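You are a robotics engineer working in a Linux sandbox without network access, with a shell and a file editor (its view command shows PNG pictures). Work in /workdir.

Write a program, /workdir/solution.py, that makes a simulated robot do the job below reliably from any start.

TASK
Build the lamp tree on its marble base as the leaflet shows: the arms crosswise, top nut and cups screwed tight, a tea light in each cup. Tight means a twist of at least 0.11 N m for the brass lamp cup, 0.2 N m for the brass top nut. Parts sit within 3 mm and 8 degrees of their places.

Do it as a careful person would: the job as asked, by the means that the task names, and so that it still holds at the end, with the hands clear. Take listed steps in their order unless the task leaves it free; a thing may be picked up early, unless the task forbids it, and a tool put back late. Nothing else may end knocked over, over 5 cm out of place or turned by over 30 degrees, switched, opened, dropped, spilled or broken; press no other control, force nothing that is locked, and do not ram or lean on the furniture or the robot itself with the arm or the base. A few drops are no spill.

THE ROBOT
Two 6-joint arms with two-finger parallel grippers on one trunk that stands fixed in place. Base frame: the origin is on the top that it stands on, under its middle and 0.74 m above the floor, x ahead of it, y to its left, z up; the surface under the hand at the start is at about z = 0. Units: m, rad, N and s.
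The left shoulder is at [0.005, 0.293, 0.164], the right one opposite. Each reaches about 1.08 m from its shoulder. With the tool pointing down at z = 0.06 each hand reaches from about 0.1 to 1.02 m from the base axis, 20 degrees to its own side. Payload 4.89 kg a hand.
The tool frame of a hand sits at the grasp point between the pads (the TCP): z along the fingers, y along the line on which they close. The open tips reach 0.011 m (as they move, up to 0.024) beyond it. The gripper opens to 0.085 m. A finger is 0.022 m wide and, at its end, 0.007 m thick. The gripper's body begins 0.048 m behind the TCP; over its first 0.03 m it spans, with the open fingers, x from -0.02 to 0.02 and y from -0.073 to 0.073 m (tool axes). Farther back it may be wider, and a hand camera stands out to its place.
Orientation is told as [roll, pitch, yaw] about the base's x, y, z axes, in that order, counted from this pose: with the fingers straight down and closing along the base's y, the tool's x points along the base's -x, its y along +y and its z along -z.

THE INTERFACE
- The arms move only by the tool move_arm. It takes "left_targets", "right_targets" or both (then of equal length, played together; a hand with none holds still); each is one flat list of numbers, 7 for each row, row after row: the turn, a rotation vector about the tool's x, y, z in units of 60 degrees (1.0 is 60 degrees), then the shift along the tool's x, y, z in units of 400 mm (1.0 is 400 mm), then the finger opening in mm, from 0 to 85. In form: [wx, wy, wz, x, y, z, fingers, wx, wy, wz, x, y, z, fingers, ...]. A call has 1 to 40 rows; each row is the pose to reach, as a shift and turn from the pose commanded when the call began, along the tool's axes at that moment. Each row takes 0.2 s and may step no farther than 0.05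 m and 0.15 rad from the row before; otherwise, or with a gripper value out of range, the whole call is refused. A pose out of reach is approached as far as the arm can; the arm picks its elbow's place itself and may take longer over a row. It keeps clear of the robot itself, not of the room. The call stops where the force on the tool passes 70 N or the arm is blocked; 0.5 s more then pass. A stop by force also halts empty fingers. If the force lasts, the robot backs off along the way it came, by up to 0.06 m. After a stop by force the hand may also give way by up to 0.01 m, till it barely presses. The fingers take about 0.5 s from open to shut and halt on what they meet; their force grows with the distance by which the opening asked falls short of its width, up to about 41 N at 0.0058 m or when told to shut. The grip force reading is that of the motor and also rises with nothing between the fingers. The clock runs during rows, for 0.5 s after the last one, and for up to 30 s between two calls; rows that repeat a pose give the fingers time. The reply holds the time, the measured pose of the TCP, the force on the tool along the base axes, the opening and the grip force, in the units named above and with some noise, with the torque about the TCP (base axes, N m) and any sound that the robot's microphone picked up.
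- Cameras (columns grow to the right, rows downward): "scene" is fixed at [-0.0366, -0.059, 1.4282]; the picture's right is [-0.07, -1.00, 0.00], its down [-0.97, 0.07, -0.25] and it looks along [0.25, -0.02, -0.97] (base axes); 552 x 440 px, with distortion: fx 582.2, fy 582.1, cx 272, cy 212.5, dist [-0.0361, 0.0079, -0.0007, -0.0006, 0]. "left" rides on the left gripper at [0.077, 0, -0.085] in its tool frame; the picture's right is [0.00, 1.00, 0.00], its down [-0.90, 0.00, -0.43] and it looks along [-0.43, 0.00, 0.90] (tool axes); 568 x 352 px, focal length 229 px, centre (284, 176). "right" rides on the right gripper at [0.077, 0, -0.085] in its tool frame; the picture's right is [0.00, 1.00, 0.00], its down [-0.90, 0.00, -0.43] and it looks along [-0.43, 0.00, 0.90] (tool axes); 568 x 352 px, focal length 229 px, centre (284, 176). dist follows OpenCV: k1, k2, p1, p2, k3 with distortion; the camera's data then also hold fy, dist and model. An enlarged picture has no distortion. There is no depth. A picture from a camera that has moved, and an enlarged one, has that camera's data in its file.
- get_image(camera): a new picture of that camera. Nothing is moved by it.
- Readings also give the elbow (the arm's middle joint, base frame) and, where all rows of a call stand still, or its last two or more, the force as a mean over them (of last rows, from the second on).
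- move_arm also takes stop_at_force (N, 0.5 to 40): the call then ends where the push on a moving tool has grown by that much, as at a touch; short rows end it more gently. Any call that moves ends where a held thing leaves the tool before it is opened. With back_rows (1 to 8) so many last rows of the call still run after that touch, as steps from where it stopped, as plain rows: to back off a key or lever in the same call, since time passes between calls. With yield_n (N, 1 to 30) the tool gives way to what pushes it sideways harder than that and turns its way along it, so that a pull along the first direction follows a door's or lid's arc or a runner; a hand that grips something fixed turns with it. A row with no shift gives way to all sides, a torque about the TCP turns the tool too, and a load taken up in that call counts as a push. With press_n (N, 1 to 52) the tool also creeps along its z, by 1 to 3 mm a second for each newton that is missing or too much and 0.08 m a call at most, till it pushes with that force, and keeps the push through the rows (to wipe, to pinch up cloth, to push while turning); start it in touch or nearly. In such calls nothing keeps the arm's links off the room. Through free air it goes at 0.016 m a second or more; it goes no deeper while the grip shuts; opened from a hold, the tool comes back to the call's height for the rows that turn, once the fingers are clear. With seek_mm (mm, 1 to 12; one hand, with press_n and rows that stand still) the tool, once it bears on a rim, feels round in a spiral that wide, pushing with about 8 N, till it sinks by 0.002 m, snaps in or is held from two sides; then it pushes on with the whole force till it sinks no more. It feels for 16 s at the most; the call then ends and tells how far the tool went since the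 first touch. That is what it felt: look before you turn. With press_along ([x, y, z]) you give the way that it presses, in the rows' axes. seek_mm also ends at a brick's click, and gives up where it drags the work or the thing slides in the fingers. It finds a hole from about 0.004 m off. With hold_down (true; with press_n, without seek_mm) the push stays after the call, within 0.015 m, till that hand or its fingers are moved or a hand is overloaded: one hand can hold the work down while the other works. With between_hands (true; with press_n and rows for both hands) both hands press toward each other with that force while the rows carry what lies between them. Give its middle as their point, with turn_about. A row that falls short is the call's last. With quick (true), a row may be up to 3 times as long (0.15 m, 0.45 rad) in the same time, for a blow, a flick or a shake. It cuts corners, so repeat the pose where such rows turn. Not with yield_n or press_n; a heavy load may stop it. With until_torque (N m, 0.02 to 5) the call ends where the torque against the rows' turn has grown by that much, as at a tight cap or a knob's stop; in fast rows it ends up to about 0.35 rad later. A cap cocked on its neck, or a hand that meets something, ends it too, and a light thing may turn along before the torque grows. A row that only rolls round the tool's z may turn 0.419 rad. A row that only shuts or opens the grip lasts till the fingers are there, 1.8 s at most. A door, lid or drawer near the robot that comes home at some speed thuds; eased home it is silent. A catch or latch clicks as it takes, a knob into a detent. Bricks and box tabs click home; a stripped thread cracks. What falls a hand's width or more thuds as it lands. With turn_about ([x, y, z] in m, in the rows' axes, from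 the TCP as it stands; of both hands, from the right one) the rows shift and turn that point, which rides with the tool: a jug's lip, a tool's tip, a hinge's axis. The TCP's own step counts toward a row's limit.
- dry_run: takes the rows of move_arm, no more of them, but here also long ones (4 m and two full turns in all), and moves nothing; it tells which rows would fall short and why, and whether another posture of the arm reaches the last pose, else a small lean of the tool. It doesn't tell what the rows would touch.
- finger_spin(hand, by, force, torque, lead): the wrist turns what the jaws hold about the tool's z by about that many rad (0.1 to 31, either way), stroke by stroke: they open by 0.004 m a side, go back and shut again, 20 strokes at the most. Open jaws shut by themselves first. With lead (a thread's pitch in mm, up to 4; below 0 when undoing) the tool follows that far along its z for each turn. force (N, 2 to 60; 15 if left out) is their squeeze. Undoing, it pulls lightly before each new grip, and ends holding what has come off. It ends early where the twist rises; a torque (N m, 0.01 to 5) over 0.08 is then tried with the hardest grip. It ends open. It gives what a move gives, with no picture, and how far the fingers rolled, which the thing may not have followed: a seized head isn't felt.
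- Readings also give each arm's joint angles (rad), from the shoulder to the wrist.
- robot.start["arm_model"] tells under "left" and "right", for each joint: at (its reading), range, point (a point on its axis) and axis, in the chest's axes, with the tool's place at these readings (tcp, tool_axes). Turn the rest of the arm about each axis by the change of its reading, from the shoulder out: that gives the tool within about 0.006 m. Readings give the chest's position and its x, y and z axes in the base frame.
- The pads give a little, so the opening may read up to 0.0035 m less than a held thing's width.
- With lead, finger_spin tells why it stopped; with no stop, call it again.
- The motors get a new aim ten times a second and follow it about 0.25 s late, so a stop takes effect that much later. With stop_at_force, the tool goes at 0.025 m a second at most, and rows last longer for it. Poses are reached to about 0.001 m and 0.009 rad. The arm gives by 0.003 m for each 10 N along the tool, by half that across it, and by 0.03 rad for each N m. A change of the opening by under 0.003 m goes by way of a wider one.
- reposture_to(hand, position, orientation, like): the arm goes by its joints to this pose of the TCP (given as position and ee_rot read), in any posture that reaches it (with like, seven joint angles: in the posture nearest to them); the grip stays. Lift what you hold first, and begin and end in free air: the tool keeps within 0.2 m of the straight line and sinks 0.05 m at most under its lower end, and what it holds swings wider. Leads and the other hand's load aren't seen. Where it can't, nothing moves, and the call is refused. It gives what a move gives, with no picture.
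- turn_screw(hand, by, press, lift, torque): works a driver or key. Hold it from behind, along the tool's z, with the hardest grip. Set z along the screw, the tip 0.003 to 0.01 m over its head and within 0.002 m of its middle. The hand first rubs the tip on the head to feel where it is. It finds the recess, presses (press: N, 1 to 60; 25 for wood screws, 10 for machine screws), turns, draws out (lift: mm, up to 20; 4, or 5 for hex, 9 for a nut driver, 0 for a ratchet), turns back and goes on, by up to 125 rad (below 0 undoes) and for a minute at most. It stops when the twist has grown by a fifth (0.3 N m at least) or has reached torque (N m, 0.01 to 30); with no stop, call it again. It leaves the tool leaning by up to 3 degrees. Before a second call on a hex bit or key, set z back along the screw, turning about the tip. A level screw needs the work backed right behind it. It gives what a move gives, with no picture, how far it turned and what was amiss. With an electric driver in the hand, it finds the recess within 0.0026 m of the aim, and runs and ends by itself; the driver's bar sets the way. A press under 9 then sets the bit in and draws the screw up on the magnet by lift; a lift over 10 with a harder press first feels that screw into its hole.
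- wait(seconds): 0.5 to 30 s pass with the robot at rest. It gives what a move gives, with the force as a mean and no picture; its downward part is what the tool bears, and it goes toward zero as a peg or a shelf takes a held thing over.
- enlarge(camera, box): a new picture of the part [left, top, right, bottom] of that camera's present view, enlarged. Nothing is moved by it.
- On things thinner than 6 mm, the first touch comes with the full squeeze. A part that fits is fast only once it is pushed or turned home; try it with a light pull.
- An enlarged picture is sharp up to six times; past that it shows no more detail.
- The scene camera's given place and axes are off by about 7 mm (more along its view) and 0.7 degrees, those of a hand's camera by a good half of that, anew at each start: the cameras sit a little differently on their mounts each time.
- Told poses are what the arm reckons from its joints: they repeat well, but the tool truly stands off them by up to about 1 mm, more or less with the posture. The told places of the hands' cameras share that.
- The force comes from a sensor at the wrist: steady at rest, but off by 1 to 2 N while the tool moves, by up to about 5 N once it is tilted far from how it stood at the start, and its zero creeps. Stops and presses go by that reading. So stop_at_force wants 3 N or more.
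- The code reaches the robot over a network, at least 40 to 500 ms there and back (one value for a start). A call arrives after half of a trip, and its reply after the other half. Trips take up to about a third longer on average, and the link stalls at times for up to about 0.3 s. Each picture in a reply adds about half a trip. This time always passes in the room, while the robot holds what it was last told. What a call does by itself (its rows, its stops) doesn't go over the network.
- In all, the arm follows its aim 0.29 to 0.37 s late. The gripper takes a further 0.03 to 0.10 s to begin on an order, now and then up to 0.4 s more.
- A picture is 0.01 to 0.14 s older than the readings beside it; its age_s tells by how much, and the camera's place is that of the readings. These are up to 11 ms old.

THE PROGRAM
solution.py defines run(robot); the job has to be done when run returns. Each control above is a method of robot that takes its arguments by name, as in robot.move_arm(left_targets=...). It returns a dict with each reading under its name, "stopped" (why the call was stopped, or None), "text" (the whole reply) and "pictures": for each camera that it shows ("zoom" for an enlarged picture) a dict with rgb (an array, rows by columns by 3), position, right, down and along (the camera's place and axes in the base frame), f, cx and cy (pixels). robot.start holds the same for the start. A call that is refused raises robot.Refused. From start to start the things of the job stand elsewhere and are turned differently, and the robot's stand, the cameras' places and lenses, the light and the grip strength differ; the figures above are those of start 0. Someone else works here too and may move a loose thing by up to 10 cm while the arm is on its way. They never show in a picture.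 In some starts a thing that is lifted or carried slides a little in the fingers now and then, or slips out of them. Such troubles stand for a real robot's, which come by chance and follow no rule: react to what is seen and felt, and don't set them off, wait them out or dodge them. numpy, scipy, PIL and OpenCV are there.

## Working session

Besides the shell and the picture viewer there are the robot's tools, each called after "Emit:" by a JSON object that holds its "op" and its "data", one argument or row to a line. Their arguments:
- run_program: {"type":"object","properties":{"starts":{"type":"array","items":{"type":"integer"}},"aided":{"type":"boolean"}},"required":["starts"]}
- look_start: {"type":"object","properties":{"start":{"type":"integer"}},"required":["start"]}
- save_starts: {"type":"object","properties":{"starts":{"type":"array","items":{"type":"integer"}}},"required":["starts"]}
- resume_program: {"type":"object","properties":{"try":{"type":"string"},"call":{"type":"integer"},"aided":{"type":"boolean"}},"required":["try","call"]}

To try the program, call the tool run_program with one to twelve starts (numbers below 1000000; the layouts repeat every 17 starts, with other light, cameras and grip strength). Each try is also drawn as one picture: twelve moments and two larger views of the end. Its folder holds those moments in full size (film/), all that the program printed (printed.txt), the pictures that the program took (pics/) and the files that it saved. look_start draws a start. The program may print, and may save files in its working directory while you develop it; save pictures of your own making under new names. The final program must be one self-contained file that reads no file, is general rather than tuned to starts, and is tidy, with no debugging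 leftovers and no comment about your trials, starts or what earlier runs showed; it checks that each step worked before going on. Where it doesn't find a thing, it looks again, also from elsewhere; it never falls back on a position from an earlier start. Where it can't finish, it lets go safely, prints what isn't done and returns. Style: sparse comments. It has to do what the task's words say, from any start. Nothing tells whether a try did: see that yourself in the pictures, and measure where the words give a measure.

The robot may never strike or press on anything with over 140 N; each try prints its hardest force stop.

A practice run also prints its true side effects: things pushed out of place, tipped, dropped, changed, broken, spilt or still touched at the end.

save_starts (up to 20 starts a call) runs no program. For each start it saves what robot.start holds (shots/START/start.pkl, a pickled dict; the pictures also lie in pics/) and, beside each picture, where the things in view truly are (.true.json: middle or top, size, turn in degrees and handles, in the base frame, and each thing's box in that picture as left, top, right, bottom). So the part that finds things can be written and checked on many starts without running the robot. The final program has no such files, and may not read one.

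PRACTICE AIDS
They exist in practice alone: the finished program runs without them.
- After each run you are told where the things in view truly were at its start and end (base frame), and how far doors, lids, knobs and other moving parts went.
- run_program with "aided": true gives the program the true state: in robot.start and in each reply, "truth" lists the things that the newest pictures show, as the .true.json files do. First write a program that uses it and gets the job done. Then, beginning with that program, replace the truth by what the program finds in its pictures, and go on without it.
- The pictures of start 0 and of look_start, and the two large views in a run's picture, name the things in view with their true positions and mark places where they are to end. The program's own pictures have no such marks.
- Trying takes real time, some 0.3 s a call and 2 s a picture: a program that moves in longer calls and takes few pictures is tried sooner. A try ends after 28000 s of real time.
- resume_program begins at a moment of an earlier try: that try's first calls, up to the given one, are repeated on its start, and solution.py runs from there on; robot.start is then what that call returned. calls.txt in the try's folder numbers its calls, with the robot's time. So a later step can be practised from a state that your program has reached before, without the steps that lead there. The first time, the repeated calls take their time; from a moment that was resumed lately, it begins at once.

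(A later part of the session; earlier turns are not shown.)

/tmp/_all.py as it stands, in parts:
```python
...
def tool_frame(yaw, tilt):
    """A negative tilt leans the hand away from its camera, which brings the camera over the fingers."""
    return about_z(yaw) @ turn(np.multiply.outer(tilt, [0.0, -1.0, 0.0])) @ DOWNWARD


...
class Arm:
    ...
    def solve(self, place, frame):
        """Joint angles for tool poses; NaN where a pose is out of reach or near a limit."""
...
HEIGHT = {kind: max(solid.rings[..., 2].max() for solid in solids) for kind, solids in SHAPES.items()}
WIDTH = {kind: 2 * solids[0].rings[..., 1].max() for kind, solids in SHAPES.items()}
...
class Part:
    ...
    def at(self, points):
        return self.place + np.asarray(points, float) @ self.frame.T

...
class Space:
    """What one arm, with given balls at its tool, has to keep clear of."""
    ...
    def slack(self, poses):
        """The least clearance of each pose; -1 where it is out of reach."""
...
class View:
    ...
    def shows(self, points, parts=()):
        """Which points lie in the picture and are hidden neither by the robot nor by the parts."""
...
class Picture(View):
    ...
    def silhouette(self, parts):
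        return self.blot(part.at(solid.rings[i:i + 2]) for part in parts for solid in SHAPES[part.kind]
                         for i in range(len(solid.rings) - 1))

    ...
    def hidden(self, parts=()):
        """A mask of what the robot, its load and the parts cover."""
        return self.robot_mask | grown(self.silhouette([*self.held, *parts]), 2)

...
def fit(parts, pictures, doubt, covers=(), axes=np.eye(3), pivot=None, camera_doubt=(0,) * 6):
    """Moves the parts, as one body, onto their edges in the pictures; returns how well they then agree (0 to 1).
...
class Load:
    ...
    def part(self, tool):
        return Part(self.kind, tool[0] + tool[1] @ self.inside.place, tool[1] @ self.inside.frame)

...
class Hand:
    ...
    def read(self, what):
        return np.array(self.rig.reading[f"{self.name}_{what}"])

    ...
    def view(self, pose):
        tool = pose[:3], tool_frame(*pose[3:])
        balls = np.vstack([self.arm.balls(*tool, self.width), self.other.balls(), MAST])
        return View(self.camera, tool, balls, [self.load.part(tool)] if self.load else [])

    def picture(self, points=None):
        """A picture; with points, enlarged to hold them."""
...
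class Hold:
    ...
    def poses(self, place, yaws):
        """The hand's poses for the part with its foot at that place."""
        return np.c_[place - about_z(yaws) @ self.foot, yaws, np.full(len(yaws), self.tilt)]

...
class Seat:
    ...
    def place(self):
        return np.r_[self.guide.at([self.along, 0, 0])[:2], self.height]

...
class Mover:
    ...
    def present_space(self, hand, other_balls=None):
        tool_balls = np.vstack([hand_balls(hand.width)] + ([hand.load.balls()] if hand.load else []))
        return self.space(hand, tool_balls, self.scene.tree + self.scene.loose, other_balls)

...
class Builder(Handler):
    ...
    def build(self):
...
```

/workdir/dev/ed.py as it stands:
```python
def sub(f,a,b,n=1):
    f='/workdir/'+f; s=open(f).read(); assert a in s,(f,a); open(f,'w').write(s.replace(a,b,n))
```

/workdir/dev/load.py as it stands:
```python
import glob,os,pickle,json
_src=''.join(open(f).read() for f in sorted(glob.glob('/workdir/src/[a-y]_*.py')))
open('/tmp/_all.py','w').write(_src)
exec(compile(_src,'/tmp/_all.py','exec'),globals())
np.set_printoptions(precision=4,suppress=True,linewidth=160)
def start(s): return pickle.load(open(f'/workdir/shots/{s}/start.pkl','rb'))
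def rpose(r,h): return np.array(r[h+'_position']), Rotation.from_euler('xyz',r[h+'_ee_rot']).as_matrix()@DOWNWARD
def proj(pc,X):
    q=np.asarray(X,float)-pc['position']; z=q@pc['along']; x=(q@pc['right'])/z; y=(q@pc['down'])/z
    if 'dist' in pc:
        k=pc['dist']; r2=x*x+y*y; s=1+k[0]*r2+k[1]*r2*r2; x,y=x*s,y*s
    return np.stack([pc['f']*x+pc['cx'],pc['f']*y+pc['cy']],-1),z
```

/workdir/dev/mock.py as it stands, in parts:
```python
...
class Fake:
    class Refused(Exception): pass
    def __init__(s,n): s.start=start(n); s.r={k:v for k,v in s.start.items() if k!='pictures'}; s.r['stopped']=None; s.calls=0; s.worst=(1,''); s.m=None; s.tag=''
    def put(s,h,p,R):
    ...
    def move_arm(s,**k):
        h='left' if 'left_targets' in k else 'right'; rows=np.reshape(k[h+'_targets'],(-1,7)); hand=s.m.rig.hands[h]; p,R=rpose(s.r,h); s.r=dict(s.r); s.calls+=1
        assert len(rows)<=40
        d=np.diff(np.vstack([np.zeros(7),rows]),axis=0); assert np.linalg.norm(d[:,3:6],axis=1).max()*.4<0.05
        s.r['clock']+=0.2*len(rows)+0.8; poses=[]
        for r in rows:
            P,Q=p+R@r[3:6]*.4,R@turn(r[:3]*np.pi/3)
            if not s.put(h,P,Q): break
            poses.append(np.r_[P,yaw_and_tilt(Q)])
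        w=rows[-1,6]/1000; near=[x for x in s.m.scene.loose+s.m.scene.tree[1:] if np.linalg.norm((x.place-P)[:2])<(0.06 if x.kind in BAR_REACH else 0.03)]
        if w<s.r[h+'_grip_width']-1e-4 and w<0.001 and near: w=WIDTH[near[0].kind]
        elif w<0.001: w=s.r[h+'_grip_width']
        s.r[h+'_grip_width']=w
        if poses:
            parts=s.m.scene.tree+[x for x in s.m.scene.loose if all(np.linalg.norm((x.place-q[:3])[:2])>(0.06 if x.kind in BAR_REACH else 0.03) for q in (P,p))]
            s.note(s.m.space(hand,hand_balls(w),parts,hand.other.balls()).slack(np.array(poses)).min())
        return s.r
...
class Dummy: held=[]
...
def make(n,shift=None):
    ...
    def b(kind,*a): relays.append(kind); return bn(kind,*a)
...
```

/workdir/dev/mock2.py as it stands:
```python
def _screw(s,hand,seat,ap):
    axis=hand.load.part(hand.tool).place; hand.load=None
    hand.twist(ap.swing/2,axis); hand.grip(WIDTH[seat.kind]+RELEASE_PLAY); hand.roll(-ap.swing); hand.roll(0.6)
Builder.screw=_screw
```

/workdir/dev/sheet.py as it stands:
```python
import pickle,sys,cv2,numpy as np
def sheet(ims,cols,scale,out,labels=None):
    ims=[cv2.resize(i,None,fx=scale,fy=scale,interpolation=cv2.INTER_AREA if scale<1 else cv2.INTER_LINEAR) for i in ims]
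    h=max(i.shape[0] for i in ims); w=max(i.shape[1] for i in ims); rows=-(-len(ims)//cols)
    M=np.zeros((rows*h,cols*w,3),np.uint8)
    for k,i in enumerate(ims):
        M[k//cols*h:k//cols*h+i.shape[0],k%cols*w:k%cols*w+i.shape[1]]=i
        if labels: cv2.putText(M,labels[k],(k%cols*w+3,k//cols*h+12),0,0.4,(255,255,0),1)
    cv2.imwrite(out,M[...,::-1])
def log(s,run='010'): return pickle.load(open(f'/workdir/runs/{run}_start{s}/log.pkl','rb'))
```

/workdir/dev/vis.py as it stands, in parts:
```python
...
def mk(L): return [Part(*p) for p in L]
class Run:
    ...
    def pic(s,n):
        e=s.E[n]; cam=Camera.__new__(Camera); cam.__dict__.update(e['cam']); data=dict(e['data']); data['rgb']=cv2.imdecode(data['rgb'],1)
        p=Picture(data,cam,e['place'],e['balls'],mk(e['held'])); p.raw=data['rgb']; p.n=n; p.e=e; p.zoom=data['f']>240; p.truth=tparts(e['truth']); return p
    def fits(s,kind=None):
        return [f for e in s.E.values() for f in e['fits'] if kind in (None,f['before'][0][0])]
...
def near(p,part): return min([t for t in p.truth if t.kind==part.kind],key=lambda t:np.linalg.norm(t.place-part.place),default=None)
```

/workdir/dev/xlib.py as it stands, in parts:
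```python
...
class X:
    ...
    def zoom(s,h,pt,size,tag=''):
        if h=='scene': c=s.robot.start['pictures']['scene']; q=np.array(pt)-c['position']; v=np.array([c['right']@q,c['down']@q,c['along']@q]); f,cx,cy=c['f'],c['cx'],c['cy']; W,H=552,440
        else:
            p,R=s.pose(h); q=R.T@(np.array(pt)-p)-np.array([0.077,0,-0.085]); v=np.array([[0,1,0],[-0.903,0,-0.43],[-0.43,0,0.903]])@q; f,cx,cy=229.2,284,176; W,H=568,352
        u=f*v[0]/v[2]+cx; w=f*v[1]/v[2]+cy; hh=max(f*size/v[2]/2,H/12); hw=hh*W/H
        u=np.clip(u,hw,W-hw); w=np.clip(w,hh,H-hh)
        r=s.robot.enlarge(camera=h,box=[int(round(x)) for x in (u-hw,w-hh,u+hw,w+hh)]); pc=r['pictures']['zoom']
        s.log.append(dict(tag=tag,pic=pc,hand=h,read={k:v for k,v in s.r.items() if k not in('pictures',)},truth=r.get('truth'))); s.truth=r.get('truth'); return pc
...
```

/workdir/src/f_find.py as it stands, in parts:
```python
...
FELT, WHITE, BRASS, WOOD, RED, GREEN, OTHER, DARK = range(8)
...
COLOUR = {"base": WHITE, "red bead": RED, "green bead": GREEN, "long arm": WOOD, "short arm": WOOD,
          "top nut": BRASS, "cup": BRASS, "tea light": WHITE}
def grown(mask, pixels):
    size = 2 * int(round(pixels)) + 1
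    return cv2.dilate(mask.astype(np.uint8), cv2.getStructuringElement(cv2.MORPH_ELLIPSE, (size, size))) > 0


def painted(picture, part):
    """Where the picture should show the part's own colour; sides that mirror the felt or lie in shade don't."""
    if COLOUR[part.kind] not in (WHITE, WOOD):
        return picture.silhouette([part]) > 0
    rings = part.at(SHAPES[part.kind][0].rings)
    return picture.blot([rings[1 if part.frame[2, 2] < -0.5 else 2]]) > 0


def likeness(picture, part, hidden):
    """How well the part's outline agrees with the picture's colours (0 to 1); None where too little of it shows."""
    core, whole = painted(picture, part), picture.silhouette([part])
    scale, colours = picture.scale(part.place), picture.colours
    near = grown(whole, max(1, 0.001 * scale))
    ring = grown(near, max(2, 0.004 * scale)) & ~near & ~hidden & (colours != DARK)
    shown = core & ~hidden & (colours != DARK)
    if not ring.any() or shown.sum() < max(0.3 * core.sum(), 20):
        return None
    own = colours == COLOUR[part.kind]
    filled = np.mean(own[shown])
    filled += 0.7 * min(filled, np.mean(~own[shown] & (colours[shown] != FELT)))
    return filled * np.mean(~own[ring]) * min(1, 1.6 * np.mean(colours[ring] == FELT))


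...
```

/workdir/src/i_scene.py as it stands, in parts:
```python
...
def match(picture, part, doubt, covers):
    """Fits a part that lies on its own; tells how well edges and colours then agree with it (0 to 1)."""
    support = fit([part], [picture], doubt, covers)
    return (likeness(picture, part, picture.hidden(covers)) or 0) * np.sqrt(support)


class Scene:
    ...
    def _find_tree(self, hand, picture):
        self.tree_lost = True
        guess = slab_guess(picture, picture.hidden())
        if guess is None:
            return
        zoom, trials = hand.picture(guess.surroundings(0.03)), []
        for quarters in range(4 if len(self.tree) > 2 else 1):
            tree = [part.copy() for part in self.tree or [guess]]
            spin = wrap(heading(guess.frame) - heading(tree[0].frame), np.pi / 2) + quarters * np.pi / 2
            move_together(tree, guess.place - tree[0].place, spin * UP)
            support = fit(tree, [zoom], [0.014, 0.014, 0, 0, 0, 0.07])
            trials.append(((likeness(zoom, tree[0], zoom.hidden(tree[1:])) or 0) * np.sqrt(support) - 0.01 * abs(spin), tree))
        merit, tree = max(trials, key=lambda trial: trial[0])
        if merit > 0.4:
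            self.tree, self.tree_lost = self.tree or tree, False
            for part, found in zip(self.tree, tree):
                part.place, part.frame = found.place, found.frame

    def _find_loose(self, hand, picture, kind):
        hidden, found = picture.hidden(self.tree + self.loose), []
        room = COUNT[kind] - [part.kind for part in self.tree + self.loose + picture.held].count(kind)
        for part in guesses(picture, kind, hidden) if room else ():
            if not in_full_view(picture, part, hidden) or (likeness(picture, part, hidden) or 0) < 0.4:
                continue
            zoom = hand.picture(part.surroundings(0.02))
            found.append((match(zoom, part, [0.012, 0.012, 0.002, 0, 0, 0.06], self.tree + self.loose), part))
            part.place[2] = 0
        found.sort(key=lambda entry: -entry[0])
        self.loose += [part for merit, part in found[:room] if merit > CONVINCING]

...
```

```bash
cd /workdir && python - <<'EOF'
exec(open('/workdir/dev/ed.py').read())
sub('dev/mock.py',"""        if w<s.r[h+'_grip_width']-1e-4 and w<0.001 and near: w=WIDTH[near[0].kind]
        elif w<0.001: w=s.r[h+'_grip_width']
""","""        near.sort(key=lambda x:np.linalg.norm(x.at([0,0,HEIGHT[x.kind]/2])-P)); was=s.asked.get(h,1); s.asked[h]=w
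        if w<0.001: w=WIDTH[near[0].kind] if was>=0.001 and near else s.r[h+'_grip_width']
""")
sub('dev/mock.py',"s.tag=''","s.tag=''; s.asked={}")
EOF
cat > /tmp/d.py <<'EOF'
__name__='x'; exec(open('/workdir/dev/mock.py').read())
ov=Builder.viewpoint
def vp(s,hand,poses,points,covers=()):
    r=ov(s,hand,poses,points,covers)
    if r is None:
        sl=s.present_space(hand).slack(poses); print(hand.name,'pose0',poses[0],'slack',np.round(sl[:24],3)); print([round(hand.view(p).shows(points,covers).mean(),2) for p in poses[sl>0.01]])
    return r
Builder.viewpoint=vp
import builtins
def one2(n):
    m,f=make(n)
    def gc(*a): raise RuntimeError(str(sys.exc_info()[1]))
    m.get_clear=gc
    try: m.build()
    except Exception as e: print(n,e); return m
for n in (0,3,10): one2(n)
orr=Space.route
def rt(s,a,b,wanted=0.018):
    r=orr(s,a,b,wanted)
    if r is None: print('noroute',a,b,s.slack([a,b]),s.arm.solve(b[:3],tool_frame(*b[3:])))
    return r
Space.route=rt
one2(5)
EOF
python /tmp/d.py
```

```text
right pose0 [ 0.2038  0.0097  0.2331 -1.4399 -0.69  ] slack [-0.014 -0.018 -0.007  0.003 -0.005 -0.024 -0.009 -0.029  0.002 -0.016  0.011 -0.005 -0.024 -0.026 -0.018 -0.009  0.01   0.006  0.016  0.025 -0.014 -0.034
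 -0.016 -0.036]
[np.float64(0.12), np.float64(0.0), np.float64(0.5), np.float64(0.25)]
the place of the green bead can't be seen; trying again
0 the place of the green bead can't be seen
left pose0 [ 0.3698 -0.0111  0.275  -0.5236 -0.95  ] slack [ 0.072  0.07   0.073  0.063  0.073  0.069  0.055  0.071  0.074  0.068  0.074  0.019  0.074  0.067 -1.     0.069  0.076  0.027 -1.     0.073  0.076  0.037
 -1.     0.071]
[np.float64(0.25), np.float64(0.25), np.float64(0.38), np.float64(0.25), np.float64(0.12), np.float64(0.31), np.float64(0.38), np.float64(0.25), np.float64(0.31), np.float64(0.12), np.float64(0.38), np.float64(0.5), np.float64(0.12), np.float64(0.25), np.float64(0.12), np.float64(0.31), np.float64(0.5), np.float64(0.31), np.float64(0.12), np.float64(0.5), np.float64(0.12), np.float64(0.12), np.float64(0.06), np.float64(0.0), np.float64(0.19), np.float64(0.0), np.float64(0.44), np.float64(0.06), np.float64(0.06), np.float64(0.5), np.float64(0.06), np.float64(0.44), np.float64(0.0), np.float64(0.0), np.float64(0.0), np.float64(0.19)]
the marble base can't be seen; trying again
3 the marble base can't be seen
right pose0 [ 0.1991 -0.0196  0.2257  5.9021  0.15  ] slack [ 0.007  0.008  0.006  0.007  0.02  -0.007  0.021 -0.005  0.02  -0.007  0.021 -0.007 -0.001  0.001 -0.001 -0.     0.027  0.027  0.027  0.027  0.012 -0.014
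  0.013 -0.012]
[np.float64(0.31), np.float64(0.5), np.float64(0.0), np.float64(0.0), np.float64(0.0), np.float64(0.0), np.float64(0.0), np.float64(0.0), np.float64(0.44), np.float64(0.44), np.float64(0.31), np.float64(0.0), np.float64(0.0), np.float64(0.0), np.float64(0.0), np.float64(0.0), np.float64(0.0), np.float64(0.0), np.float64(0.0), np.float64(0.0)]
the place of the long arm can't be seen; trying again
10 the place of the long arm can't be seen
noroute [ 0.33 -0.32  0.55 -0.    0.  ] [ 0.1394  0.1038  0.0882  2.3562 -0.95  ] [0.0251 0.0096] [ 1.4581  0.6243  1.5249  1.4324  2.2604 -0.6307]
the right arm has no clear way; trying again
5 the right arm has no clear way
```

```bash
cd /workdir && cat > /tmp/e.py <<'EOF'
exec(open('/workdir/dev/ed.py').read())
# likeness split
sub('src/f_find.py','''def likeness(picture, part, hidden):
    """How well the part's outline agrees with the picture's colours (0 to 1); None where too little of it shows."""
    core, whole = painted(picture, part), picture.silhouette([part])
    scale, colours = picture.scale(part.place), picture.colours
    near = grown(whole, max(1, 0.001 * scale))
    ring = grown(near, max(2, 0.004 * scale)) & ~near & ~hidden & (colours != DARK)
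    shown = core & ~hidden & (colours != DARK)
    if not ring.any() or shown.sum() < max(0.3 * core.sum(), 20):
        return None
    own = colours == COLOUR[part.kind]
    filled = np.mean(own[shown])
    filled += 0.7 * min(filled, np.mean(~own[shown] & (colours[shown] != FELT)))
    return filled * np.mean(~own[ring]) * min(1, 1.6 * np.mean(colours[ring] == FELT))
''','''def filling(picture, part, hidden):
    """How well the part's outline is filled with its colour (0 to 1); 0 where too little of it shows."""
    core = painted(picture, part)
    colours = picture.colours[core & ~hidden & (picture.colours != DARK)]
    if len(colours) < max(0.3 * core.sum(), 20):
        return 0.0
    own = np.mean(colours == COLOUR[part.kind])
    return own + 0.7 * min(own, 1 - own - np.mean(colours == FELT))


def likeness(picture, part, hidden):
    """How well the picture's colours agree with the part standing free on the felt (0 to 1)."""
    scale = picture.scale(part.place)
    near = grown(picture.silhouette([part]), max(1, 0.001 * scale))
    ring = picture.colours[grown(near, max(2, 0.004 * scale)) & ~near & ~hidden & (picture.colours != DARK)]
    if not len(ring):
        return 0.0
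    return filling(picture, part, hidden) * np.mean(ring != COLOUR[part.kind]) * min(1, 1.6 * np.mean(ring == FELT))
''')
sub('src/i_scene.py','(likeness(picture, part, picture.hidden(covers)) or 0) *','likeness(picture, part, picture.hidden(covers)) *')
sub('src/i_scene.py','((likeness(zoom, tree[0], zoom.hidden(tree[1:])) or 0) *','(likeness(zoom, tree[0], zoom.hidden(tree[1:])) *')
sub('src/i_scene.py','(likeness(picture, part, hidden) or 0) < 0.4','likeness(picture, part, hidden) < 0.4')
EOF
python /tmp/e.py; grep -n "likeness" src/*.py
cat > /tmp/d.py <<'EOF'
exec(open('/workdir/dev/vis.py').read())
for name in ['017_start%d'%i for i in (0,1,2,4,6,7)]+['016_start0']:
    r=Run(name)
    for f in r.fits():
        d=list(f['doubt'])
        if d[:3]==[0.001,0.001,0.005]:
            n=f['pics'][0]; p=r.pic(n); part=mk(f['after'])[0]; cov=mk(f['covers']); t=near(p,part)
            o=f"{name[4:]} {part.kind:10s} {n} sup {f['support']:.2f} fill {filling(p,part,p.hidden(cov)):.2f} dz {1000*(part.place[2]-f['before'][0][1][2]):.1f} |neg"
            for k in (n-3,n-2):
                if k in r.E:
                    q=r.pic(k); c=mk(f['before'])[0]; s=fit([c],[q],d,cov); o+=f" {s:.2f}/{filling(q,c,q.hidden(cov)):.2f}"
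            print(o)
EOF
python /tmp/d.py
```

```text
src/f_find.py:35:def likeness(picture, part, hidden):
src/i_scene.py:12:    return likeness(picture, part, picture.hidden(covers)) * np.sqrt(support)
src/i_scene.py:58:            trials.append((likeness(zoom, tree[0], zoom.hidden(tree[1:])) * np.sqrt(support) - 0.01 * abs(spin), tree))
src/i_scene.py:69:            if not in_full_view(picture, part, hidden) or likeness(picture, part, hidden) < 0.4:
start0 red bead   38 sup 0.90 fill 0.00 dz -3.2 |neg 0.00/0.00 0.00/0.00
start0 long arm   45 sup 0.70 fill 0.99 dz -1.4 |neg 0.15/0.00 0.20/0.00
start1 red bead   38 sup 0.96 fill 0.00 dz -0.9 |neg 0.00/0.00 0.00/0.00
start1 long arm   45 sup 0.70 fill 0.96 dz -0.2 |neg 0.25/0.00 0.25/0.00
start1 green bead 52 sup 0.97 fill 0.00 dz 0.6 |neg 0.21/0.00 0.18/0.00
start1 short arm  59 sup 0.80 fill 0.97 dz -0.3 |neg 0.49/0.00 0.58/0.00
start1 top nut    74 sup 0.97 fill 0.00 dz 1.1 |neg 0.21/0.00 0.22/0.00
start2 red bead   34 sup 0.95 fill 0.00 dz -2.9 |neg 0.00/0.00 0.00/0.00
start2 long arm   41 sup 0.80 fill 0.96 dz 0.2 |neg 0.22/0.00 0.06/0.00
start2 green bead 58 sup 0.92 fill 0.00 dz 1.4 |neg 0.20/0.00 0.16/0.00
start2 short arm  65 sup 0.76 fill 0.98 dz -0.8 |neg 0.42/0.00 0.53/0.00
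start4 red bead   42 sup 0.96 fill 0.00 dz -2.4 |neg 0.00/0.00 0.00/0.00
start4 long arm   49 sup 0.77 fill 0.97 dz -0.1 |neg 0.04/0.00 0.05/0.00
start4 green bead 56 sup 0.89 fill 0.00 dz 0.6 |neg 0.19/0.00 0.15/0.00
start4 short arm  63 sup 0.88 fill 0.00 dz 0.0 |neg 0.56/0.00 0.46/0.00
start4 top nut    70 sup 0.98 fill 0.00 dz 0.3 |neg 0.12/0.00 0.10/0.00
start4 cup        105 sup 0.93 fill 0.00 dz -0.2 |neg 0.21/0.00 0.07/0.00
start6 red bead   33 sup 0.95 fill 0.00 dz -1.9 |neg 0.00/0.00 0.08/0.00
start6 long arm   40 sup 0.80 fill 0.96 dz -0.8 |neg 0.19/0.00 0.06/0.00
start6 green bead 47 sup 0.93 fill 0.00 dz 0.5 |neg 0.16/0.00 0.20/0.00
start6 short arm  54 sup 0.77 fill 0.97 dz -0.5 |neg 0.58/0.00 0.51/0.00
start7 red bead   38 sup 0.93 fill 0.00 dz -3.1 |neg 0.00/0.00 0.00/0.00
start7 long arm   45 sup 0.77 fill 0.97 dz -0.9 |neg 0.19/0.00 0.05/0.00
start7 green bead 52 sup 0.92 fill 0.00 dz 1.3 |neg 0.21/0.00 0.13/0.00
start7 short arm  59 sup 0.82 fill 0.99 dz -0.2 |neg 0.57/0.00 0.51/0.00
start0 red bead   38 sup 0.92 fill 0.00 dz -3.5 |neg 0.00/0.00 0.00/0.00
start0 long arm   45 sup 0.70 fill 0.99 dz -0.5 |neg 0.39/0.00 0.17/0.00
start0 green bead 52 sup 0.89 fill 0.00 dz -0.3 |neg 0.25/0.00 0.29/0.00
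start0 short arm  59 sup 0.81 fill 0.98 dz -1.2 |neg 0.46/0.00 0.44/0.00
start0 top nut    66 sup 0.95 fill 0.00 dz -0.3 |neg 0.21/0.00 0.21/0.00
```

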